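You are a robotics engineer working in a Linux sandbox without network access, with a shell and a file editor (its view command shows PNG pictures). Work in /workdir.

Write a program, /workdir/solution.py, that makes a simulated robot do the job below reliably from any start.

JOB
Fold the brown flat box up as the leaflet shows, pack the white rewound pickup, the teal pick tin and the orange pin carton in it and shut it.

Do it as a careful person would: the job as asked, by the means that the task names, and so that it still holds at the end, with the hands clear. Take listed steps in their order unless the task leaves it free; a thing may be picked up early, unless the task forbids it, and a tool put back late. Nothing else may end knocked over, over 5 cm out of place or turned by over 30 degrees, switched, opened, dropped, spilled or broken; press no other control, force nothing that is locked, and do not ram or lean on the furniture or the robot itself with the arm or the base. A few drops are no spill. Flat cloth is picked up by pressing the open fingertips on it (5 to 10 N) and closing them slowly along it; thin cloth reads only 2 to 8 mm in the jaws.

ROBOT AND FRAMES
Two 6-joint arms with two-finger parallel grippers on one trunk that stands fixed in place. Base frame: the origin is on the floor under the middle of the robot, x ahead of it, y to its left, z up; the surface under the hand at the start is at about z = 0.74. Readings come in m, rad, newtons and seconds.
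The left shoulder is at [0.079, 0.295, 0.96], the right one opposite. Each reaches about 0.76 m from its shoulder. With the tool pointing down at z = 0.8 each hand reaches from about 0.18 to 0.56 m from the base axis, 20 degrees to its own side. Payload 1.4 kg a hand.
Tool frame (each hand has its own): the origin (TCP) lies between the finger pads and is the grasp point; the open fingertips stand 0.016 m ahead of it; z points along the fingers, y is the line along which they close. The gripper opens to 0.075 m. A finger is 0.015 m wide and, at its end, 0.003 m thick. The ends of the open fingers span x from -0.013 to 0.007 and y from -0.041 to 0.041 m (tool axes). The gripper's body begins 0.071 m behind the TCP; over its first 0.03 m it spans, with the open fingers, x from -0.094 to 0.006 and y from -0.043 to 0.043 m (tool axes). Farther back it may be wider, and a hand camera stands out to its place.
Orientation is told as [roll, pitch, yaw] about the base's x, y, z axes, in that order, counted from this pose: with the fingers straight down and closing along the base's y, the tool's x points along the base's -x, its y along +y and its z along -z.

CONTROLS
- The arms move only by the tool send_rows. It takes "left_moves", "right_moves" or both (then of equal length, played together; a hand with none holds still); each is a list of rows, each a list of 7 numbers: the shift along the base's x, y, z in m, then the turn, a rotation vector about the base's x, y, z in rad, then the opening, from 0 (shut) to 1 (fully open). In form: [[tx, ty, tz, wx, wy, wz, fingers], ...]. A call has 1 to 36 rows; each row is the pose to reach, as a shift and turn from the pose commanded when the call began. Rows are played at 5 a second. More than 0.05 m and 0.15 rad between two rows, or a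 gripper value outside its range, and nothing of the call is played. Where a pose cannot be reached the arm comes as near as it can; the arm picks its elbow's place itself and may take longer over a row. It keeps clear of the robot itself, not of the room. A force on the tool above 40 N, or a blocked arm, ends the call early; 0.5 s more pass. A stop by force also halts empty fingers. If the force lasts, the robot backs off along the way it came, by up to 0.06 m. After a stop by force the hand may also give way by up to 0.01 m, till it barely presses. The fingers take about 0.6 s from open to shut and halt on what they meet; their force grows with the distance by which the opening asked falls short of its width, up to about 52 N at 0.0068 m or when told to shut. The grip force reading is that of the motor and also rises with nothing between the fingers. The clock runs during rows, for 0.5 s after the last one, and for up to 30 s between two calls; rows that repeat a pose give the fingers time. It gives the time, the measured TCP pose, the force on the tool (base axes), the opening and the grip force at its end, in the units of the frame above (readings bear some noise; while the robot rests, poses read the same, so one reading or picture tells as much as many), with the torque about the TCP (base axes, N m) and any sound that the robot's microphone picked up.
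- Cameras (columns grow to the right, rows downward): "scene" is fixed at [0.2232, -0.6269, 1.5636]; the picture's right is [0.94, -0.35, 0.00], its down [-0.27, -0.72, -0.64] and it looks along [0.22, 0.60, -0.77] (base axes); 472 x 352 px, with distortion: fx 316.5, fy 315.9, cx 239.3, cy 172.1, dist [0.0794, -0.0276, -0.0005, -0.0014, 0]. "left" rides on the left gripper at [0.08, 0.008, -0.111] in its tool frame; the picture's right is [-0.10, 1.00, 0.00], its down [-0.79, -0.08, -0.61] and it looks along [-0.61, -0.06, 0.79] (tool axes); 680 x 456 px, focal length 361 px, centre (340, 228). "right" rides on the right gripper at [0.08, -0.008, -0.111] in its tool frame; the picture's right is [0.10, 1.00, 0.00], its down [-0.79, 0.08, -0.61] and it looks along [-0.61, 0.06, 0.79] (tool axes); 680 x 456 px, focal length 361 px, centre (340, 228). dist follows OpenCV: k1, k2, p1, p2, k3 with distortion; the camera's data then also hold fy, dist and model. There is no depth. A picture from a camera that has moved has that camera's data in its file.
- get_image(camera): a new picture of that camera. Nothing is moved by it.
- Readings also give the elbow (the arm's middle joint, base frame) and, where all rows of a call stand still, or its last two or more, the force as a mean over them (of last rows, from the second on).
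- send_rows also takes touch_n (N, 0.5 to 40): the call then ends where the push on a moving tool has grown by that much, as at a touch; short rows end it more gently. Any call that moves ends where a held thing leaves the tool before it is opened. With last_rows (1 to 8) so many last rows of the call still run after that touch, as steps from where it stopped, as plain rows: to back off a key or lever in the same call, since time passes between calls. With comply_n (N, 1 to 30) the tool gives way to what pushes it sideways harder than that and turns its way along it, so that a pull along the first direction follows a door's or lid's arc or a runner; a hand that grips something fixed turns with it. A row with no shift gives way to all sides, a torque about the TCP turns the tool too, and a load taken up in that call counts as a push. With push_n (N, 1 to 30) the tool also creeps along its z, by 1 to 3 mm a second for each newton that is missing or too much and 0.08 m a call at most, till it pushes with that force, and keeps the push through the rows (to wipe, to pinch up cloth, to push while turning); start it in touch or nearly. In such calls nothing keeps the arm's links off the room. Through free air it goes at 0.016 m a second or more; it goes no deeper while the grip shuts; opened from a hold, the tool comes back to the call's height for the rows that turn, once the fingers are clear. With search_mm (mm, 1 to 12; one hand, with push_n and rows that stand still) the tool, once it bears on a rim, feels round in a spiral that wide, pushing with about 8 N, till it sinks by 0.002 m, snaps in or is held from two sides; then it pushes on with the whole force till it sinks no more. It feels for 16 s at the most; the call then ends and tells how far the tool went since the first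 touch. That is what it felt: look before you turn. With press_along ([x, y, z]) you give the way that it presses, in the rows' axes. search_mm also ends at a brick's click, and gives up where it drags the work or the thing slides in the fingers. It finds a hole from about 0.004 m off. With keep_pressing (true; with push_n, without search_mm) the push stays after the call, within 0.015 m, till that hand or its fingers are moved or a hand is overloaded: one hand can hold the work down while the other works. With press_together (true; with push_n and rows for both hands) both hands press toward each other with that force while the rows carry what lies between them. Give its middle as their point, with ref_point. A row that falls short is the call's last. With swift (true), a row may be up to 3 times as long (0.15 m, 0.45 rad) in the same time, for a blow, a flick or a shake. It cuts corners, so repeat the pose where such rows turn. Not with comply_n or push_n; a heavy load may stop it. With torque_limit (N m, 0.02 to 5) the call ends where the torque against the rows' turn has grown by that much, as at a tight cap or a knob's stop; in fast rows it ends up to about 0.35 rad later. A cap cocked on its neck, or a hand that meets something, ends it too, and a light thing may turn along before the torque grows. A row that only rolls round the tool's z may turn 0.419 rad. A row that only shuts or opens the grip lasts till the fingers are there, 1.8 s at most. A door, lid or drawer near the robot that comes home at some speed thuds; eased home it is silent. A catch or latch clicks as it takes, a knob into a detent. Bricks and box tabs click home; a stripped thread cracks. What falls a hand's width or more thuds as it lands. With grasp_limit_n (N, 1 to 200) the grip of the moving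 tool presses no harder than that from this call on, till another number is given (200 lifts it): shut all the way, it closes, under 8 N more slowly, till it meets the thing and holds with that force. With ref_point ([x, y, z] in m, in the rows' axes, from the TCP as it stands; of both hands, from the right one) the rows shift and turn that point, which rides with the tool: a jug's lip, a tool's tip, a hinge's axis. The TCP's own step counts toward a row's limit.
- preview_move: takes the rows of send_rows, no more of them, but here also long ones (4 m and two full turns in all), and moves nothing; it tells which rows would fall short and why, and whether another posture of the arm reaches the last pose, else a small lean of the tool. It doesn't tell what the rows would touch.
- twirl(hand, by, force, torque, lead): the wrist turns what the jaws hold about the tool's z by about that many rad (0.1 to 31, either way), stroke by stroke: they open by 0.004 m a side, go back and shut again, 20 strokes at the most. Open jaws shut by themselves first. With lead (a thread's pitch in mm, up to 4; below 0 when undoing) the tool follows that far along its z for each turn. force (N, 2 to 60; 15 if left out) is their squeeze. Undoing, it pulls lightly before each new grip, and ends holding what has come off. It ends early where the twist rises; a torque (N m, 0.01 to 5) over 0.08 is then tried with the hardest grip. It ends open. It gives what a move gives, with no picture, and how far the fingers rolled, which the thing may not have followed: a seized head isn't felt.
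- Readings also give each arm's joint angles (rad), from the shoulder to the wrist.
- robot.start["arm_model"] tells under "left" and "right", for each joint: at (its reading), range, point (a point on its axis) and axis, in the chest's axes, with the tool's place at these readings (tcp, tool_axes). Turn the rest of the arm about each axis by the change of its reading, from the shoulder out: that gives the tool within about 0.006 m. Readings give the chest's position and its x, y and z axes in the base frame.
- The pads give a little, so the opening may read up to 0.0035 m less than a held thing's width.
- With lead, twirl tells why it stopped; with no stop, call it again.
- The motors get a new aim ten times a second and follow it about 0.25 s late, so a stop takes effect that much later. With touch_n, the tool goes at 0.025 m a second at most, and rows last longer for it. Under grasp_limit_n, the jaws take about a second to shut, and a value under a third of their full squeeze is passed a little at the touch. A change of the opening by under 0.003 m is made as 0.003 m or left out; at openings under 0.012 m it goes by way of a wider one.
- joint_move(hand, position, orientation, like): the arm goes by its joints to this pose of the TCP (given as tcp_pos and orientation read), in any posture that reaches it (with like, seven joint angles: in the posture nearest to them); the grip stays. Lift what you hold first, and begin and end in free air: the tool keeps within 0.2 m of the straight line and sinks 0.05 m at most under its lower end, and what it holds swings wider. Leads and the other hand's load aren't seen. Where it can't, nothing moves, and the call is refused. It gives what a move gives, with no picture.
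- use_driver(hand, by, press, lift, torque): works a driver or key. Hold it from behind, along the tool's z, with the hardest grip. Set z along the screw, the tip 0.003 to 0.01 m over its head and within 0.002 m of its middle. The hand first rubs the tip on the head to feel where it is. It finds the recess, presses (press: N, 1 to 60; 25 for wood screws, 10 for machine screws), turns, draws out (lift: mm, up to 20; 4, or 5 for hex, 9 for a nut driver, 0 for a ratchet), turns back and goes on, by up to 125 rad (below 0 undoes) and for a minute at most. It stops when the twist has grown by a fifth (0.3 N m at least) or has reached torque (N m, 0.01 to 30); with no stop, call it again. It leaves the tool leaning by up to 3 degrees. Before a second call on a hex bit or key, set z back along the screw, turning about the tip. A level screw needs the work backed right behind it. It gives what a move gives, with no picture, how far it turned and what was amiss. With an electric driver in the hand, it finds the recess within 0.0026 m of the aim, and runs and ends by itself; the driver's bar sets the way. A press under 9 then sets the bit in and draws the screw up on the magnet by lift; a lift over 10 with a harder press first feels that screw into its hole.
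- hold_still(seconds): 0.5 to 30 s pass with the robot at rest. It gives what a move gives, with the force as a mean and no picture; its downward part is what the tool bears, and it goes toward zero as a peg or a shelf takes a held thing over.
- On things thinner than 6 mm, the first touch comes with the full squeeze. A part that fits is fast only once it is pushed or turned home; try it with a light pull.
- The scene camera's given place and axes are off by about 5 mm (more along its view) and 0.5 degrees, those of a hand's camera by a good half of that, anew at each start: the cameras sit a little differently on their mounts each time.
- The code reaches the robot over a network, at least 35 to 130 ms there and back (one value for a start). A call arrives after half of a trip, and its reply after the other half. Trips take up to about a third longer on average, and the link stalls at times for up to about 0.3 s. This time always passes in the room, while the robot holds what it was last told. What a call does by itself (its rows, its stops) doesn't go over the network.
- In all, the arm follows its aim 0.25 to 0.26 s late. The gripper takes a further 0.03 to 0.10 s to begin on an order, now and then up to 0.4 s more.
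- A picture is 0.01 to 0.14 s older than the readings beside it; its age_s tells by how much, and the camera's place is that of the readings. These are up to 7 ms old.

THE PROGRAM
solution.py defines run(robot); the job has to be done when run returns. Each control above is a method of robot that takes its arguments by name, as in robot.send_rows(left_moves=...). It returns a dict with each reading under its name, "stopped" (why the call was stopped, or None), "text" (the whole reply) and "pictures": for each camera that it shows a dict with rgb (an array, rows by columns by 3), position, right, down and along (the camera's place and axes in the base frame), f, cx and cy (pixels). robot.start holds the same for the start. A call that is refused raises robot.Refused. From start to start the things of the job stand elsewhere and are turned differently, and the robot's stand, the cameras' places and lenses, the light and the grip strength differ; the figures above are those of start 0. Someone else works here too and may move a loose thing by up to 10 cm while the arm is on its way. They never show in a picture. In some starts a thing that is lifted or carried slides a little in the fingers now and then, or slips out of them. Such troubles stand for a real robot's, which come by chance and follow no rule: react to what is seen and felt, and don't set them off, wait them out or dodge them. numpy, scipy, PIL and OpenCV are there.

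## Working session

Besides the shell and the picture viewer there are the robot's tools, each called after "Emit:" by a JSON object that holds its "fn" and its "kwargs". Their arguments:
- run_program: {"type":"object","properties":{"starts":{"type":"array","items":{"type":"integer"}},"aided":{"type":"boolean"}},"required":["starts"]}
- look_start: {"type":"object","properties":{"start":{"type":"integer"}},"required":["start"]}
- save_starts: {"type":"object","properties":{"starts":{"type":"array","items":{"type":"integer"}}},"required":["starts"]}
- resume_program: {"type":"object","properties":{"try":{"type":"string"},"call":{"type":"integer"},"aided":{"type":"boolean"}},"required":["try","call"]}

Start 0 reads:
time: 0.0
left_tcp_pos: [0.3226, 0.2275, 0.9902]
left_orientation: [0.0, 0.002, 0.0]
left_force: [0.2, -0.6, -0.8]
left_wrist_torque: [0.01, -0.01, 0.0]
left_width: 0.075
left_gripper_force: 0.1
left_joint angles: [0.232, 0.164, 0.0, 1.606, 1.372, 1.569, 0.23]
left_elbow: [0.122, 0.285, 1.2199]
right_tcp_pos: [0.3556, -0.4822, 0.9509]
right_orientation: [-0.01, 0.0, -0.004]
right_force: [-0.4, 0.2, -0.7]
right_wrist_torque: [-0.01, 0.01, -0.02]
right_width: 0.075
right_gripper_force: 0.1
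right_joint angles: [-0.49, 0.438, 0.0, 1.405, 1.295, 1.58, -0.487]
right_elbow: [0.177, -0.362, 1.1989]
chest position: [-0.0, 0.0001, 0.96]
chest axes: [[1.0, 0.0004, 0.0], [-0.0004, 1.0, 0.0], [0.0, 0.0, 1.0]]
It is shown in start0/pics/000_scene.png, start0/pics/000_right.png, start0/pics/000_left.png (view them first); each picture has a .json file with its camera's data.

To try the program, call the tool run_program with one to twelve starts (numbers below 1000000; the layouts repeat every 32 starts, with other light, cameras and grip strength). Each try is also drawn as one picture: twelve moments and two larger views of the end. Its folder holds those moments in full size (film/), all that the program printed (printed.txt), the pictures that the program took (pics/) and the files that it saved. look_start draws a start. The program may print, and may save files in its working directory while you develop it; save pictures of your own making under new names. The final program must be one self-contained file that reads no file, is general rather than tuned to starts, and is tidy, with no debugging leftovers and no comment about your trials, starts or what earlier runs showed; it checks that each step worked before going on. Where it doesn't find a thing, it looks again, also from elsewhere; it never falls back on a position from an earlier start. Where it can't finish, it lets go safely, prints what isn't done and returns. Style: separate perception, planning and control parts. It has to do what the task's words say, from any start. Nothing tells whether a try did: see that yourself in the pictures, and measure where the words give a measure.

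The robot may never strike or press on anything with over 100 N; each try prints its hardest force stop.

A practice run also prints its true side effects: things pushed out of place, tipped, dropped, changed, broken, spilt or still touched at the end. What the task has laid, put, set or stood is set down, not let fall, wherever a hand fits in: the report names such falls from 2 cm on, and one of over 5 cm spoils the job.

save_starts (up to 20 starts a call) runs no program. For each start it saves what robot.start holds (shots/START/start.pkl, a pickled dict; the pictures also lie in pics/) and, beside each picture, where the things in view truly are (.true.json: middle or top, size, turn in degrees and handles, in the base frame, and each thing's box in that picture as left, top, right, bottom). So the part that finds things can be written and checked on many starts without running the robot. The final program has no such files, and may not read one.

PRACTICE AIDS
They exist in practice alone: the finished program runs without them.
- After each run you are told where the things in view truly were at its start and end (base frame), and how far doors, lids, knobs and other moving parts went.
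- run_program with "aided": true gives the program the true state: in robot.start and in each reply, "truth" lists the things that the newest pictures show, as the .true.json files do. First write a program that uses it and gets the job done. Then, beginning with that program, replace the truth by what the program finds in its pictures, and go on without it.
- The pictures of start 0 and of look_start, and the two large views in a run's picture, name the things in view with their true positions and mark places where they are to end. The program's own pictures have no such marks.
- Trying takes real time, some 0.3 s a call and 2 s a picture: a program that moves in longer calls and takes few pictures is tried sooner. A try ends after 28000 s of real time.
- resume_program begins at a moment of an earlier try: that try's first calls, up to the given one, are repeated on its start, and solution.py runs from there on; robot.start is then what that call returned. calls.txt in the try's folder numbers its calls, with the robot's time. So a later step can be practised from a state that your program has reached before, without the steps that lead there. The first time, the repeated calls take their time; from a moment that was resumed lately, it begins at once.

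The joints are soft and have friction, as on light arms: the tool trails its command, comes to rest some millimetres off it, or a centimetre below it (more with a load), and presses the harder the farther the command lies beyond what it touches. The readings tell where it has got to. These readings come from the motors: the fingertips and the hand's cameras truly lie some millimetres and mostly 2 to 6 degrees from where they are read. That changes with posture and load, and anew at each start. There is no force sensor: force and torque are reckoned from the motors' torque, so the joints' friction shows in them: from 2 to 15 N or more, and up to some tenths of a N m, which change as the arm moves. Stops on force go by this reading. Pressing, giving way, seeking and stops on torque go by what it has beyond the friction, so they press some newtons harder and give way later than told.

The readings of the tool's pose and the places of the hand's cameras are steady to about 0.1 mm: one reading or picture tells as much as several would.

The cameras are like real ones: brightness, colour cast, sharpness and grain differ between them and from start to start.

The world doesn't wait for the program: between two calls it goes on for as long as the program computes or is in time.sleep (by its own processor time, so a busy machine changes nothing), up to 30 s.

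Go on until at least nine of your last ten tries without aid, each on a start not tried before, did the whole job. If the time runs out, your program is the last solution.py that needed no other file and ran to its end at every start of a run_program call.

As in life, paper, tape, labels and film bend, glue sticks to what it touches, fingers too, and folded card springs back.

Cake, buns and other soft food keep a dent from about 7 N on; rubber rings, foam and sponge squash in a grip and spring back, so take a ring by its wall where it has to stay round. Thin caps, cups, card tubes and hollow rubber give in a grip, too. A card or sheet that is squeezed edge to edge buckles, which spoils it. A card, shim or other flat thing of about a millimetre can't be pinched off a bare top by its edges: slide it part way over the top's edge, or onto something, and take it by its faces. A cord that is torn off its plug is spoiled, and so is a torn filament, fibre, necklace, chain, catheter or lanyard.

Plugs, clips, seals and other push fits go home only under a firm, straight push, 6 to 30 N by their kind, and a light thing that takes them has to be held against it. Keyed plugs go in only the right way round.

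```bash
cd /workdir; ls -laR . | head -50; cat start0/pics/*.json; nproc; free -g; python3 -V
```

```text
.:
total 16
drwxr-xr-x  4 agent agent 4096 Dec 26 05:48 .
drwxr-xr-x 22 root  root  4096 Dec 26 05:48 ..
drwxr-xr-x  2 agent agent 4096 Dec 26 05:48 pics
drwxr-xr-x  3 agent agent 4096 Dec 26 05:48 start0

./pics:
total 8
drwxr-xr-x 2 agent agent 4096 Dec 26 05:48 .
drwxr-xr-x 4 agent agent 4096 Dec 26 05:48 ..

./start0:
total 12
drwxr-xr-x 3 agent agent 4096 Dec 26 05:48 .
drwxr-xr-x 4 agent agent 4096 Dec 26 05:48 ..
drwxr-xr-x 2 agent agent 4096 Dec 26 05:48 pics

./start0/pics:
total 1136
drwxr-xr-x 2 agent agent   4096 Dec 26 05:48 .
drwxr-xr-x 3 agent agent   4096 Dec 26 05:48 ..
-rw-r--r-- 1 agent agent    198 Jan  1  1970 000_left.json
-rw-r--r-- 1 agent agent 439226 Jan  1  1970 000_left.png
-rw-r--r-- 1 agent agent    198 Jan  1  1970 000_right.json
-rw-r--r-- 1 agent agent 437456 Jan  1  1970 000_right.png
-rw-r--r-- 1 agent agent    278 Jan  1  1970 000_scene.json
-rw-r--r-- 1 agent agent 259557 Jan  1  1970 000_scene.png
{"position": [0.2425, 0.236, 1.1027], "right": [0.0987, 0.9952, -0.0002], "down": [0.7877, -0.078, 0.6113], "along": [0.6082, -0.0605, -0.7914], "f": 360.9, "cx": 340.0, "cy": 228.0, "age_s": 0.109}{"position": [0.276, -0.4893, 1.0627], "right": [-0.0939, 0.9955, -0.009], "down": [0.7872, 0.0798, 0.6115], "along": [0.6094, 0.0503, -0.7912], "f": 360.9, "cx": 340.0, "cy": 228.0, "age_s": 0.116}{"position": [0.2232, -0.6269, 1.5636], "right": [0.9372, -0.3488, 0.0], "down": [-0.2682, -0.7206, -0.6394], "along": [0.223, 0.5993, -0.7689], "f": 316.5, "cx": 239.3, "cy": 172.1, "fy": 315.9, "dist": [0.0794, -0.0276, -0.0005, -0.0014, 0], "model": "radial", "age_s": 0.111}2
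               total        used        free      shared  buff/cache   available
Mem:               3           0           3           0           0           3
Swap:              0           0           0
Python 3.13.15
```

View /workdir/start0/pics/000_scene.png

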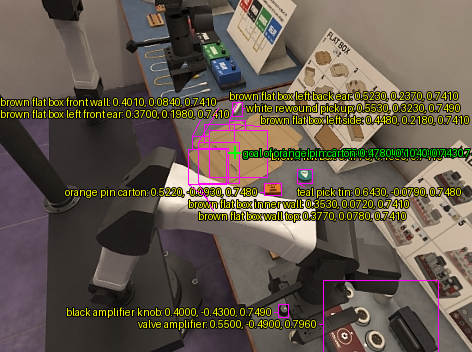

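View /workdir/start0/pics/000_right.png

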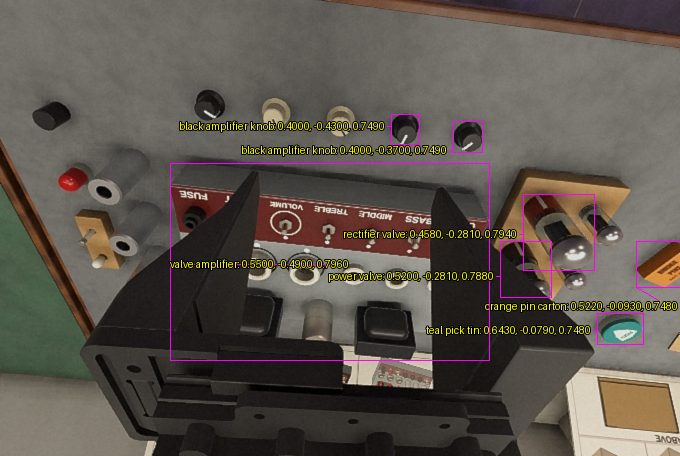

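View /workdir/start0/pics/000_left.png

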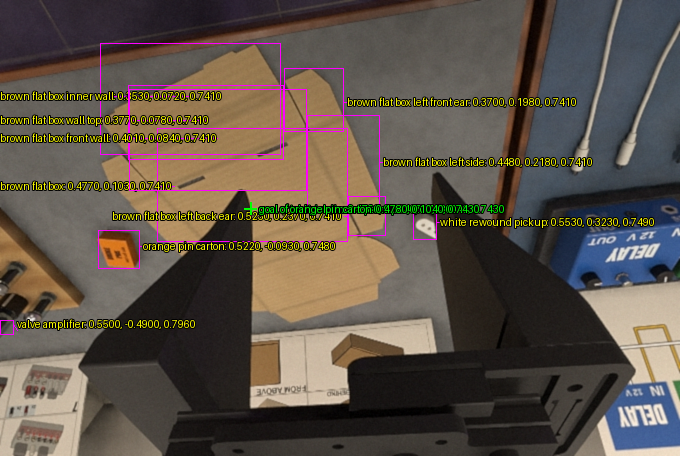

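Emit:
{"fn": "save_starts", "kwargs": {"starts": [0,1,2,3,4,5,6,7,8,9,10,11,12,13,14,15]}}

```text
shots/0: start.pkl, pics/000_scene.true.json, pics/000_right.true.json, pics/000_left.true.json
shots/1: start.pkl, pics/000_scene.true.json, pics/000_right.true.json, pics/000_left.true.json
shots/2: start.pkl, pics/000_scene.true.json, pics/000_right.true.json, pics/000_left.true.json
shots/3: start.pkl, pics/000_scene.true.json, pics/000_right.true.json, pics/000_left.true.json
shots/4: start.pkl, pics/000_scene.true.json, pics/000_right.true.json, pics/000_left.true.json
shots/5: start.pkl, pics/000_scene.true.json, pics/000_right.true.json, pics/000_left.true.json
shots/6: start.pkl, pics/000_scene.true.json, pics/000_right.true.json, pics/000_left.true.json
shots/7: start.pkl, pics/000_scene.true.json, pics/000_right.true.json, pics/000_left.true.json
shots/8: start.pkl, pics/000_scene.true.json, pics/000_right.true.json, pics/000_left.true.json
shots/9: start.pkl, pics/000_scene.true.json, pics/000_right.true.json, pics/000_left.true.json
shots/10: start.pkl, pics/000_scene.true.json, pics/000_right.true.json, pics/000_left.true.json
shots/11: start.pkl, pics/000_scene.true.json, pics/000_right.true.json, pics/000_left.true.json
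shots/12: start.pkl, pics/000_scene.true.json, pics/000_right.true.json, pics/000_left.true.json
shots/13: start.pkl, pics/000_scene.true.json, pics/000_right.true.json, pics/000_left.true.json
shots/14: start.pkl, pics/000_scene.true.json, pics/000_right.true.json, pics/000_left.true.json
shots/15: start.pkl, pics/000_scene.true.json, pics/000_right.true.json, pics/000_left.true.json
```

Emit:
{"fn": "look_start", "kwargs": {"start": 1}}

```text
time: 0.0
left_tcp_pos: [0.352, 0.1803, 0.9528]
left_orientation: [0.003, -0.004, -0.002]
left_force: [0.4, 0.6, 1.2]
left_wrist_torque: [0.01, -0.01, 0.01]
left_width: 0.0749
left_gripper_force: 0.0
left_joint angles: [0.344, 0.326, 0.0, 1.552, 1.262, 1.574, 0.342]
left_elbow: [0.158, 0.2651, 1.2101]
right_tcp_pos: [0.2785, -0.4345, 1.0002]
right_orientation: [-0.01, 0.002, -0.002]
right_force: [0.4, -0.5, 0.5]
right_wrist_torque: [0.02, 0.01, -0.02]
right_width: 0.0749
right_gripper_force: 0.0
right_joint angles: [-0.469, 0.086, 0.0, 1.656, 1.396, 1.58, -0.466]
right_elbow: [0.098, -0.3191, 1.2232]
chest position: [-0.0, -0.0001, 0.9601]
chest axes: [[1.0, 0.0004, 0.0], [-0.0004, 1.0, 0.0], [0.0, 0.0, 1.0]]
pictures: runs/002_start1/pics/000_scene.png, runs/002_start1/pics/000_right.png, runs/002_start1/pics/000_left.png
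```

Emit:
{"fn": "save_starts", "kwargs": {"starts": [16,17,18,19,20,21,22,23,24,25,26,27,28,29,30,31]}}

```text
shots/16: start.pkl, pics/000_scene.true.json, pics/000_right.true.json, pics/000_left.true.json
shots/17: start.pkl, pics/000_scene.true.json, pics/000_right.true.json, pics/000_left.true.json
shots/18: start.pkl, pics/000_scene.true.json, pics/000_right.true.json, pics/000_left.true.json
shots/19: start.pkl, pics/000_scene.true.json, pics/000_right.true.json, pics/000_left.true.json
shots/20: start.pkl, pics/000_scene.true.json, pics/000_right.true.json, pics/000_left.true.json
shots/21: start.pkl, pics/000_scene.true.json, pics/000_right.true.json, pics/000_left.true.json
shots/22: start.pkl, pics/000_scene.true.json, pics/000_right.true.json, pics/000_left.true.json
shots/23: start.pkl, pics/000_scene.true.json, pics/000_right.true.json, pics/000_left.true.json
shots/24: start.pkl, pics/000_scene.true.json, pics/000_right.true.json, pics/000_left.true.json
shots/25: start.pkl, pics/000_scene.true.json, pics/000_right.true.json, pics/000_left.true.json
shots/26: start.pkl, pics/000_scene.true.json, pics/000_right.true.json, pics/000_left.true.json
shots/27: start.pkl, pics/000_scene.true.json, pics/000_right.true.json, pics/000_left.true.json
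shots/28: start.pkl, pics/000_scene.true.json, pics/000_right.true.json, pics/000_left.true.json
shots/29: start.pkl, pics/000_scene.true.json, pics/000_right.true.json, pics/000_left.true.json
shots/30: start.pkl, pics/000_scene.true.json, pics/000_right.true.json, pics/000_left.true.json
shots/31: start.pkl, pics/000_scene.true.json, pics/000_right.true.json, pics/000_left.true.json
```

```bash
cd /workdir; cat shots/0/pics/000_scene.true.json; echo; cat shots/0/pics/000_left.true.json; echo; python3 -c "
import pickle
d=pickle.load(open('shots/0/start.pkl','rb'))
for k,v in d.items():
    if k=='pictures':
        for c,p in v.items(): print(c,{a:(b if a!='rgb' else b.shape) for a,b in p.items()})
    else: print(k,repr(v))
"; pip list 2>/dev/null
```

```text
{"time_s": 0.0, "things": [{"name": "brown flat box", "centre": [0.477, 0.103, 0.741], "size": [0.193, 0.113, 0.003], "yaw": -76.0, "tilt": 0, "foot_top_z": [0.74, 0.743], "box": [209, 130, 267, 177]}, {"name": "white rewound pickup", "centre": [0.553, 0.323, 0.749], "size": [0.072, 0.024, 0.018], "yaw": 48.0, "tilt": 0, "foot_top_z": [0.74, 0.757], "box": [232, 102, 242, 116]}, {"name": "brown flat box inside", "top": [0.478, 0.104, 0.743], "size": [0.166, 0.076], "yaw": -76.0}, {"name": "teal pick tin", "centre": [0.643, -0.079, 0.748], "size": [0.048, 0.048, 0.016], "yaw": -15.0, "tilt": 0, "foot_top_z": [0.74, 0.757], "box": [297, 169, 312, 183]}, {"name": "orange pin carton", "centre": [0.522, -0.093, 0.748], "size": [0.05, 0.034, 0.017], "yaw": 164.0, "tilt": 0, "foot_top_z": [0.74, 0.757], "box": [264, 183, 281, 195]}, {"name": "black amplifier knob", "centre": [0.4, -0.43, 0.749], "size": [0.026, 0.026, 0.018], "yaw": -105.0, "tilt": 0, "foot_top_z": [0.74, 0.758], "box": [278, 304, 288, 317]}, {"name":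 "black amplifier knob", "centre": [0.4, -0.37, 0.749], "size": [0.026, 0.026, 0.018], "yaw": -130.0, "tilt": 0, "foot_top_z": [0.74, 0.758]}, {"name": "brown flat box left front ear", "centre": [0.37, 0.198, 0.741], "handles": [[0.352, 0.184, 0.741]], "moves": "turns", "axis": [-0.24, 0.97, 0.0], "pivot": [0.396, 0.205, 0.741], "now": -0.0, "shut_open": [90.0, 0.0], "box": [192, 136, 209, 149]}, {"name": "valve amplifier", "centre": [0.55, -0.49, 0.796], "size": [0.3, 0.18, 0.112], "yaw": -90.0, "tilt": 0, "foot_top_z": [0.74, 0.852], "box": [323, 280, 438, 356]}, {"name": "rectifier valve", "centre": [0.458, -0.281, 0.794], "size": [0.033, 0.033, 0.093], "yaw": -55.0, "tilt": 0, "foot_top_z": [0.747, 0.84]}, {"name": "brown flat box left side", "centre": [0.448, 0.218, 0.741], "moves": "turns", "axis": [0.97, 0.24, 0.0], "pivot": [0.453, 0.197, 0.741], "now": 0.0, "shut_open": [90.0, 0.0], "box": [204, 124, 234, 142]}, {"name": "brown flat box inner wall", "centre": [0.353, 0.072, 0.741], "handles": [[0.34, 0.069, 0.741]], "moves": "turns", "axis": [-0.24, 0.97, 0.0], "pivot": [0.373, 0.077, 0.741], "now": -0.0, "shut_open": [90.0, 0.0], "box": [188, 149, 226, 184]}, {"name": "brown flat box wall top", "centre": [0.377, 0.078, 0.741], "moves": "turns", "axis": [-0.24, 0.97, 0.0], "pivot": [0.38, 0.079, 0.741], "now": -0.0, "shut_open": [90.0, 0.0], "box": [198, 148, 228, 183]}, {"name": "brown flat box front wall", "centre": [0.401, 0.084, 0.741], "moves": "turns", "axis": [-0.24, 0.97, 0.0], "pivot": [0.422, 0.09, 0.741], "now": -0.0, "shut_open": [90.0, 0.0], "box": [198, 142, 239, 183]}, {"name": "power valve", "centre": [0.52, -0.281, 0.788], "size": [0.032, 0.032, 0.081], "yaw": -70.0, "tilt": 0, "foot_top_z": [0.747, 0.828]}, {"name": "brown flat box left back ear",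 "centre": [0.523, 0.237, 0.741], "handles": [[0.543, 0.233, 0.741]], "moves": "turns", "axis": [0.24, -0.97, 0.0], "pivot": [0.499, 0.232, 0.741], "now": 0.0, "shut_open": [90.0, 0.0], "box": [229, 120, 245, 130]}]}
{"time_s": 0.0, "things": [{"name": "brown flat box", "centre": [0.477, 0.103, 0.741], "size": [0.193, 0.113, 0.003], "yaw": -76.0, "tilt": 0, "foot_top_z": [0.74, 0.743], "box": [157, 128, 347, 241]}, {"name": "white rewound pickup", "centre": [0.553, 0.323, 0.749], "size": [0.072, 0.024, 0.018], "yaw": 48.0, "tilt": 0, "foot_top_z": [0.74, 0.757], "box": [413, 211, 436, 239]}, {"name": "brown flat box inside", "top": [0.478, 0.104, 0.743], "size": [0.166, 0.076], "yaw": -76.0}, {"name": "teal pick tin", "centre": [0.643, -0.079, 0.748], "size": [0.048, 0.048, 0.016], "yaw": -15.0, "tilt": 0, "foot_top_z": [0.74, 0.757]}, {"name": "orange pin carton", "centre": [0.522, -0.093, 0.748], "size": [0.05, 0.034, 0.017], "yaw": 164.0, "tilt": 0, "foot_top_z": [0.74, 0.757], "box": [98, 230, 139, 268]}, {"name": "black amplifier knob", "centre": [0.4, -0.43, 0.749], "size": [0.026, 0.026, 0.018], "yaw": -105.0, "tilt": 0, "foot_top_z": [0.74, 0.758]}, {"name": "black amplifier knob", "centre": [0.4, -0.37, 0.749], "size": [0.026, 0.026, 0.018], "yaw": -130.0, "tilt": 0, "foot_top_z": [0.74, 0.758]}, {"name": "brown flat box left front ear", "centre": [0.37, 0.198, 0.741], "handles": [[0.352, 0.184, 0.741]], "moves": "turns", "axis": [-0.24, 0.97, 0.0], "pivot": [0.396, 0.205, 0.741], "now": -0.0, "shut_open": [90.0, 0.0], "box": [284, 68, 343, 131]}, {"name": "valve amplifier", "centre": [0.55, -0.49, 0.796], "size": [0.3, 0.18, 0.112], "yaw": -90.0, "tilt": 0, "foot_top_z": [0.74, 0.852], "box": [0, 320, 13, 334]}, {"name": "rectifier valve", "centre": [0.458, -0.281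, 0.794], "size": [0.033, 0.033, 0.093], "yaw": -55.0, "tilt": 0, "foot_top_z": [0.747, 0.84]}, {"name": "brown flat box left side", "centre": [0.448, 0.218, 0.741], "moves": "turns", "axis": [0.97, 0.24, 0.0], "pivot": [0.453, 0.197, 0.741], "now": 0.0, "shut_open": [90.0, 0.0], "box": [307, 115, 379, 207]}, {"name": "brown flat box inner wall", "centre": [0.353, 0.072, 0.741], "handles": [[0.34, 0.069, 0.741]], "moves": "turns", "axis": [-0.24, 0.97, 0.0], "pivot": [0.373, 0.077, 0.741], "now": -0.0, "shut_open": [90.0, 0.0], "box": [100, 43, 280, 154]}, {"name": "brown flat box wall top", "centre": [0.377, 0.078, 0.741], "moves": "turns", "axis": [-0.24, 0.97, 0.0], "pivot": [0.38, 0.079, 0.741], "now": -0.0, "shut_open": [90.0, 0.0], "box": [128, 85, 283, 159]}, {"name": "brown flat box front wall", "centre": [0.401, 0.084, 0.741], "moves": "turns", "axis": [-0.24, 0.97, 0.0], "pivot": [0.422, 0.09, 0.741], "now": -0.0, "shut_open": [90.0, 0.0], "box": [129, 89, 306, 190]}, {"name": "power valve", "centre": [0.52, -0.281, 0.788], "size": [0.032, 0.032, 0.081], "yaw": -70.0, "tilt": 0, "foot_top_z": [0.747, 0.828]}, {"name": "brown flat box left back ear", "centre": [0.523, 0.237, 0.741], "handles": [[0.543, 0.233, 0.741]], "moves": "turns", "axis": [0.24, -0.97, 0.0], "pivot": [0.499, 0.232, 0.741], "now": 0.0, "shut_open": [90.0, 0.0], "box": [348, 196, 385, 235]}]}
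stopped None
text 'time: 0.0\nleft_tcp_pos: [0.3226, 0.2275, 0.9902]\nleft_orientation: [0.0, 0.002, 0.0]\nleft_force: [0.2, -0.6, -0.8]\nleft_wrist_torque: [0.01, -0.01, 0.0]\nleft_width: 0.075\nleft_gripper_force: 0.1\nleft_joint angles: [0.232, 0.164, 0.0, 1.606, 1.372, 1.569, 0.23]\nleft_elbow: [0.122, 0.285, 1.2199]\nright_tcp_pos: [0.3556, -0.4822, 0.9509]\nright_orientation: [-0.01, 0.0, -0.004]\nright_force: [-0.4, 0.2, -0.7]\nright_wrist_torque: [-0.01, 0.01, -0.02]\nright_width: 0.075\nright_gripper_force: 0.1\nright_joint angles: [-0.49, 0.438, 0.0, 1.405, 1.295, 1.58, -0.487]\nright_elbow: [0.177, -0.362, 1.1989]\nchest position: [-0.0, 0.0001, 0.96]\nchest axes: [[1.0, 0.0004, 0.0], [-0.0004, 1.0, 0.0], [0.0, 0.0, 1.0]]'
time 0.0
left_tcp_pos [0.3226, 0.2275, 0.9902]
left_orientation [0.0, 0.002, 0.0]
left_force [0.2, -0.6, -0.8]
left_wrist_torque [0.01, -0.01, 0.0]
left_width 0.075
left_gripper_force 0.1
left_joint angles [0.232, 0.164, 0.0, 1.606, 1.372, 1.569, 0.23]
left_elbow [0.122, 0.285, 1.2199]
right_tcp_pos [0.3556, -0.4822, 0.9509]
right_orientation [-0.01, 0.0, -0.004]
right_force [-0.4, 0.2, -0.7]
right_wrist_torque [-0.01, 0.01, -0.02]
right_width 0.075
right_gripper_force 0.1
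right_joint angles [-0.49, 0.438, 0.0, 1.405, 1.295, 1.58, -0.487]
right_elbow [0.177, -0.362, 1.1989]
chest position [-0.0, 0.0001, 0.96]
chest axes [[1.0, 0.0004, 0.0], [-0.0004, 1.0, 0.0], [0.0, 0.0, 1.0]]
scene {'position': array([ 0.2232, -0.6269,  1.5636]), 'right': array([ 0.9372, -0.3488,  0.    ]), 'down': array([-0.2682, -0.7206, -0.6394]), 'along': array([ 0.223 ,  0.5993, -0.7689]), 'f': 316.5, 'cx': 239.3, 'cy': 172.1, 'fy': 315.9, 'dist': array([ 0.0794, -0.0276, -0.0005, -0.0014,  0.    ]), 'model': 'radial', 'age_s': 0.111, 'rgb': (352, 472, 3)}
right {'position': array([ 0.276 , -0.4893,  1.0627]), 'right': array([-0.0939,  0.9955, -0.009 ]), 'down': array([0.7872, 0.0798, 0.6115]), 'along': array([ 0.6094,  0.0503, -0.7912]), 'f': 360.9, 'cx': 340.0, 'cy': 228.0, 'age_s': 0.116, 'rgb': (456, 680, 3)}
left {'position': array([0.2425, 0.236 , 1.1027]), 'right': array([ 9.870e-02,  9.952e-01, -2.000e-04]), 'down': array([ 0.7877, -0.078 ,  0.6113]), 'along': array([ 0.6082, -0.0605, -0.7914]), 'f': 360.9, 'cx': 340.0, 'cy': 228.0, 'age_s': 0.109, 'rgb': (456, 680, 3)}
arm_model {'left': {'at': [0.2323, 0.16493, 0.0, 1.60605, 1.37165, 1.56975, 0.23126], 'range': [[-2.58309, 3.01942], [-1.53589, 2.05949], [0.0, 0.0], [0.03491, 3.05433], [-1.53589, 1.53589], [0.03491, 3.10669], [-2.05949, 2.05949]], 'point': [[0.06, 0.3, -0.0409], [0.0795, 0.2954, 0.0], [0.0795, 0.2954, 0.0], [0.1216, 0.2854, 0.2604], [0.3669, 0.2273, 0.2705], [0.4053, 0.2183, 0.1965], [0.3668, 0.2274, 0.1612]], 'axis': [[0.0, 0.0, -1.0], [0.2303, 0.9731, 0.0], [0.0, 0.0, 0.0], [0.2303, 0.9731, 0.0], [0.2303, 0.9731, 0.0], [0.9731, -0.2303, -0.001], [0.0012, 0.0008, 1.0]], 'slides': [False, False, False, False, False, False, False], 'tcp': [0.3226, 0.2273, 0.0303], 'tool_axes': [[-1.0, 0.0012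, 0.0012], [0.0012, 1.0, -0.0008], [-0.0012, -0.0008, -1.0]]}, 'right': {'at': [-0.48974, 0.43808, 0.0, 1.40412, 1.29434, 1.57935, -0.48607], 'range': [[-2.58309, 3.01942], [-1.53589, 2.05949], [0.0, 0.0], [0.03491, 3.05433], [-1.53589, 1.53589], [0.03491, 3.10669], [-2.05949, 2.05949]], 'point': [[0.06, -0.3, -0.0409], [0.0777, -0.3094, 0.0], [0.0777, -0.3094, 0.0], [0.1765, -0.3621, 0.2391], [0.399, -0.4806, 0.2312], [0.4342, -0.4994, 0.1574], [0.3993, -0.4812, 0.1219]], 'axis': [[0.0, 0.0, 1.0], [0.4703, 0.8825, 0.0], [0.0, 0.0, 0.0], [0.4703, 0.8825, 0.0], [0.4703, 0.8825, 0.0], [-0.8825, 0.4703, -0.0049], [0.0003, -0.0099, -1.0]], 'slides': [False, False, False, False, False, False, False], 'tcp': [0.3554, -0.4823, -0.0091], 'tool_axes': [[-1.0, 0.0036, -0.0004], [0.0036, 0.9999, -0.0099], [0.0003, -0.0099, -1.0]]}}
```

```bash
cd /workdir; mkdir -p dev tmp; cat > dev/m0.py <<'E'
import pickle,cv2,numpy as np,json
for cam,s,cols in (('scene',1.0,4),):
  for g in range(2):
    ims=[]
    for i in range(g*16,g*16+16):
        d=pickle.load(open(f'shots/{i}/start.pkl','rb'))
        im=d['pictures'][cam]['rgb'][:,:,::-1].copy()
        cv2.putText(im,str(i),(5,20),0,0.7,(0,255,255),2)
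        ims.append(im)
    rows=[np.hstack(ims[r:r+cols]) for r in range(0,16,cols)]
    cv2.imwrite(f'tmp/m_{cam}{g}.png',np.vstack(rows))
d=pickle.load(open(f'shots/0/start.pkl','rb'))
cv2.imwrite('tmp/s0.png',cv2.resize(d['pictures']['scene']['rgb'][:,:,::-1],None,fx=3,fy=3,interpolation=cv2.INTER_CUBIC))
cv2.imwrite('tmp/l0.png',cv2.resize(d['pictures']['left']['rgb'][::-1,::-1,::-1],None,fx=2,fy=2,interpolation=cv2.INTER_CUBIC))
for i in range(32):
    th={}
    for c in ('scene','left','right'):
        for t in json.load(open(f'shots/{i}/pics/000_{c}.true.json'))['things']:
            th[t['name']]=t
    d=pickle.load(open(f'shots/{i}/start.pkl','rb'))
    print(i, *[f"{n.split()[-1]} {th[n]['centre'][:2]} {th[n]['size']} {th[n]['yaw']}" if n in th else None for n in ('brown flat box','white rewound pickup','teal pick tin','orange pin carton')], th['brown flat box']['foot_top_z'])
E
python3 dev/m0.py
```

```text
0 box [0.477, 0.103] [0.193, 0.113, 0.003] -76.0 pickup [0.553, 0.323] [0.072, 0.024, 0.018] 48.0 tin [0.643, -0.079] [0.048, 0.048, 0.016] -15.0 carton [0.522, -0.093] [0.05, 0.034, 0.017] 164.0 [0.74, 0.743]
1 box [0.384, 0.104] [0.193, 0.113, 0.003] 84.0 pickup [0.479, 0.301] [0.072, 0.024, 0.018] 19.0 tin [0.436, -0.117] [0.048, 0.048, 0.016] 3.0 carton [0.578, -0.157] [0.05, 0.034, 0.017] 166.0 [0.74, 0.743]
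2 box [0.487, 0.062] [0.193, 0.113, 0.003] -58.0 pickup [0.493, 0.268] [0.072, 0.024, 0.018] 23.0 tin [0.634, -0.083] [0.048, 0.048, 0.016] -106.0 carton [0.503, -0.204] [0.05, 0.034, 0.017] 25.0 [0.74, 0.743]
3 box [0.379, -0.007] [0.193, 0.113, 0.003] -126.0 pickup [0.543, 0.232] [0.072, 0.024, 0.018] -48.0 tin [0.59, -0.22] [0.048, 0.048, 0.016] 158.0 carton [0.387, -0.249] [0.05, 0.034, 0.017] -114.0 [0.74, 0.743]
4 box [0.339, 0.144] [0.193, 0.113, 0.003] -118.0 pickup [0.441, 0.35] [0.072, 0.024, 0.018] 154.0 tin [0.478, -0.133] [0.048, 0.048, 0.016] -8.0 carton [0.375, -0.131] [0.05, 0.034, 0.017] 67.0 [0.74, 0.743]
5 box [0.324, -0.026] [0.193, 0.113, 0.003] -91.0 pickup [0.569, 0.209] [0.072, 0.024, 0.018] -136.0 tin [0.393, -0.236] [0.048, 0.048, 0.016] 18.0 carton [0.564, -0.277] [0.05, 0.034, 0.017] 88.0 [0.74, 0.743]
6 box [0.363, -0.029] [0.193, 0.113, 0.003] -103.0 pickup [0.523, 0.245] [0.072, 0.024, 0.018] 160.0 tin [0.52, -0.24] [0.048, 0.048, 0.016] -76.0 carton [0.382, -0.236] [0.05, 0.034, 0.017] -143.0 [0.74, 0.743]
7 box [0.442, 0.103] [0.193, 0.113, 0.003] -105.0 pickup [0.482, 0.312] [0.072, 0.024, 0.018] -31.0 tin [0.621, -0.131] [0.048, 0.048, 0.016] -155.0 carton [0.358, -0.076] [0.05, 0.034, 0.017] -146.0 [0.74, 0.743]
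8 box [0.242, 0.138] [0.193, 0.113, 0.003] -123.0 pickup [0.391, 0.322] [0.072, 0.024, 0.018] 132.0 tin [0.336, -0.116] [0.048, 0.048, 0.016] -55.0 carton [0.235, -0.107] [0.05, 0.034, 0.017] 142.0 [0.74, 0.743]
9 box [0.461, 0.076] [0.193, 0.113, 0.003] -106.0 pickup [0.577, 0.267] [0.072, 0.024, 0.018] 140.0 tin [0.645, -0.135] [0.048, 0.048, 0.016] 115.0 carton [0.365, -0.152] [0.05, 0.034, 0.017] -164.0 [0.74, 0.743]
10 box [0.459, 0.084] [0.193, 0.113, 0.003] -68.0 pickup [0.438, 0.286] [0.072, 0.024, 0.018] -42.0 tin [0.489, -0.183] [0.048, 0.048, 0.016] 30.0 carton [0.38, -0.167] [0.05, 0.034, 0.017] 117.0 [0.74, 0.743]
11 box [0.444, 0.048] [0.193, 0.113, 0.003] -73.0 pickup [0.557, 0.282] [0.072, 0.024, 0.018] -65.0 tin [0.63, -0.099] [0.048, 0.048, 0.016] -140.0 carton [0.32, -0.12] [0.05, 0.034, 0.017] 14.0 [0.74, 0.743]
12 box [0.321, 0.04] [0.193, 0.113, 0.003] -85.0 pickup [0.415, 0.278] [0.072, 0.024, 0.018] 55.0 tin [0.493, -0.201] [0.048, 0.048, 0.016] 87.0 carton [0.26, -0.183] [0.05, 0.034, 0.017] -116.0 [0.74, 0.743]
13 box [0.441, 0.122] [0.193, 0.113, 0.003] -119.0 pickup [0.386, 0.343] [0.072, 0.024, 0.018] 67.0 tin [0.393, -0.106] [0.048, 0.048, 0.016] -6.0 carton [0.486, -0.144] [0.05, 0.034, 0.017] 130.0 [0.74, 0.743]
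14 box [0.489, -0.052] [0.193, 0.113, 0.003] 83.0 pickup [0.452, 0.113] [0.072, 0.024, 0.018] 16.0 tin [0.526, -0.282] [0.048, 0.048, 0.016] -173.0 carton [0.336, -0.343] [0.05, 0.034, 0.017] -140.0 [0.74, 0.743]
15 box [0.444, 0.07] [0.193, 0.113, 0.003] -101.0 pickup [0.395, 0.305] [0.072, 0.024, 0.018] -68.0 tin [0.558, -0.139] [0.048, 0.048, 0.016] -168.0 carton [0.393, -0.137] [0.05, 0.034, 0.017] 55.0 [0.74, 0.743]
16 box [0.428, -0.038] [0.193, 0.113, 0.003] -102.0 pickup [0.575, 0.123] [0.072, 0.024, 0.018] -35.0 tin [0.328, -0.282] [0.048, 0.048, 0.016] -161.0 carton [0.493, -0.268] [0.05, 0.034, 0.017] -171.0 [0.74, 0.743]
17 box [0.389, -0.007] [0.193, 0.113, 0.003] -70.0 pickup [0.29, 0.227] [0.072, 0.024, 0.018] -151.0 tin [0.485, -0.243] [0.048, 0.048, 0.016] -171.0 carton [0.412, -0.194] [0.05, 0.034, 0.017] 113.0 [0.74, 0.743]
18 box [0.491, 0.043] [0.193, 0.113, 0.003] -120.0 pickup [0.601, 0.232] [0.072, 0.024, 0.018] -29.0 tin [0.411, -0.141] [0.048, 0.048, 0.016] 2.0 carton [0.526, -0.197] [0.05, 0.034, 0.017] -19.0 [0.74, 0.743]
19 box [0.434, 0.029] [0.193, 0.113, 0.003] -86.0 pickup [0.321, 0.26] [0.072, 0.024, 0.018] 179.0 tin [0.456, -0.211] [0.048, 0.048, 0.016] 92.0 carton [0.561, -0.158] [0.05, 0.034, 0.017] 1.0 [0.74, 0.743]
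20 box [0.273, 0.091] [0.193, 0.113, 0.003] -68.0 pickup [0.426, 0.359] [0.072, 0.024, 0.018] -171.0 tin [0.465, -0.054] [0.048, 0.048, 0.016] -21.0 carton [0.431, -0.145] [0.05, 0.034, 0.017] -61.0 [0.74, 0.743]
21 box [0.474, 0.059] [0.193, 0.113, 0.003] -99.0 pickup [0.458, 0.231] [0.072, 0.024, 0.018] 15.0 tin [0.617, -0.219] [0.048, 0.048, 0.016] -174.0 carton [0.56, -0.153] [0.05, 0.034, 0.017] -168.0 [0.74, 0.743]
22 box [0.447, -0.056] [0.193, 0.113, 0.003] -118.0 pickup [0.577, 0.131] [0.072, 0.024, 0.018] -62.0 tin [0.564, -0.301] [0.048, 0.048, 0.016] 71.0 carton [0.468, -0.319] [0.05, 0.034, 0.017] -150.0 [0.74, 0.743]
23 box [0.388, -0.02] [0.193, 0.113, 0.003] -92.0 pickup [0.276, 0.185] [0.072, 0.024, 0.018] 19.0 tin [0.32, -0.238] [0.048, 0.048, 0.016] 25.0 carton [0.537, -0.254] [0.05, 0.034, 0.017] -43.0 [0.74, 0.743]
24 box [0.325, 0.115] [0.193, 0.113, 0.003] -85.0 pickup [0.356, 0.31] [0.072, 0.024, 0.018] 152.0 tin [0.475, -0.125] [0.048, 0.048, 0.016] -4.0 carton [0.278, -0.109] [0.05, 0.034, 0.017] -11.0 [0.74, 0.743]
25 box [0.45, 0.012] [0.193, 0.113, 0.003] -71.0 pickup [0.481, 0.235] [0.072, 0.024, 0.018] 69.0 tin [0.581, -0.136] [0.048, 0.048, 0.016] 1.0 carton [0.413, -0.215] [0.05, 0.034, 0.017] 129.0 [0.74, 0.743]
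26 box [0.418, 0.061] [0.193, 0.113, 0.003] -105.0 pickup [0.564, 0.345] [0.072, 0.024, 0.018] 12.0 tin [0.332, -0.105] [0.048, 0.048, 0.016] -26.0 carton [0.461, -0.146] [0.05, 0.034, 0.017] 90.0 [0.74, 0.743]
27 box [0.492, -0.089] [0.193, 0.113, 0.003] -64.0 pickup [0.424, 0.178] [0.072, 0.024, 0.018] -158.0 tin [0.685, -0.253] [0.048, 0.048, 0.016] -128.0 carton [0.388, -0.272] [0.05, 0.034, 0.017] -174.0 [0.74, 0.743]
28 box [0.38, 0.049] [0.193, 0.113, 0.003] -79.0 pickup [0.612, 0.214] [0.072, 0.024, 0.018] 143.0 tin [0.574, -0.183] [0.048, 0.048, 0.016] -42.0 carton [0.471, -0.16] [0.05, 0.034, 0.017] -31.0 [0.74, 0.743]
29 box [0.437, 0.055] [0.193, 0.113, 0.003] -70.0 pickup [0.385, 0.259] [0.072, 0.024, 0.018] 127.0 tin [0.396, -0.162] [0.048, 0.048, 0.016] -150.0 carton [0.516, -0.233] [0.05, 0.034, 0.017] 66.0 [0.74, 0.743]
30 box [0.322, -0.011] [0.193, 0.113, 0.003] -81.0 pickup [0.495, 0.24] [0.072, 0.024, 0.018] -122.0 tin [0.474, -0.18] [0.048, 0.048, 0.016] -51.0 carton [0.312, -0.207] [0.05, 0.034, 0.017] 9.0 [0.74, 0.743]
31 box [0.385, -0.056] [0.193, 0.113, 0.003] -60.0 pickup [0.314, 0.115] [0.072, 0.024, 0.018] -123.0 tin [0.488, -0.335] [0.048, 0.048, 0.016] -13.0 carton [0.398, -0.312] [0.05, 0.034, 0.017] 108.0 [0.74, 0.743]
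```

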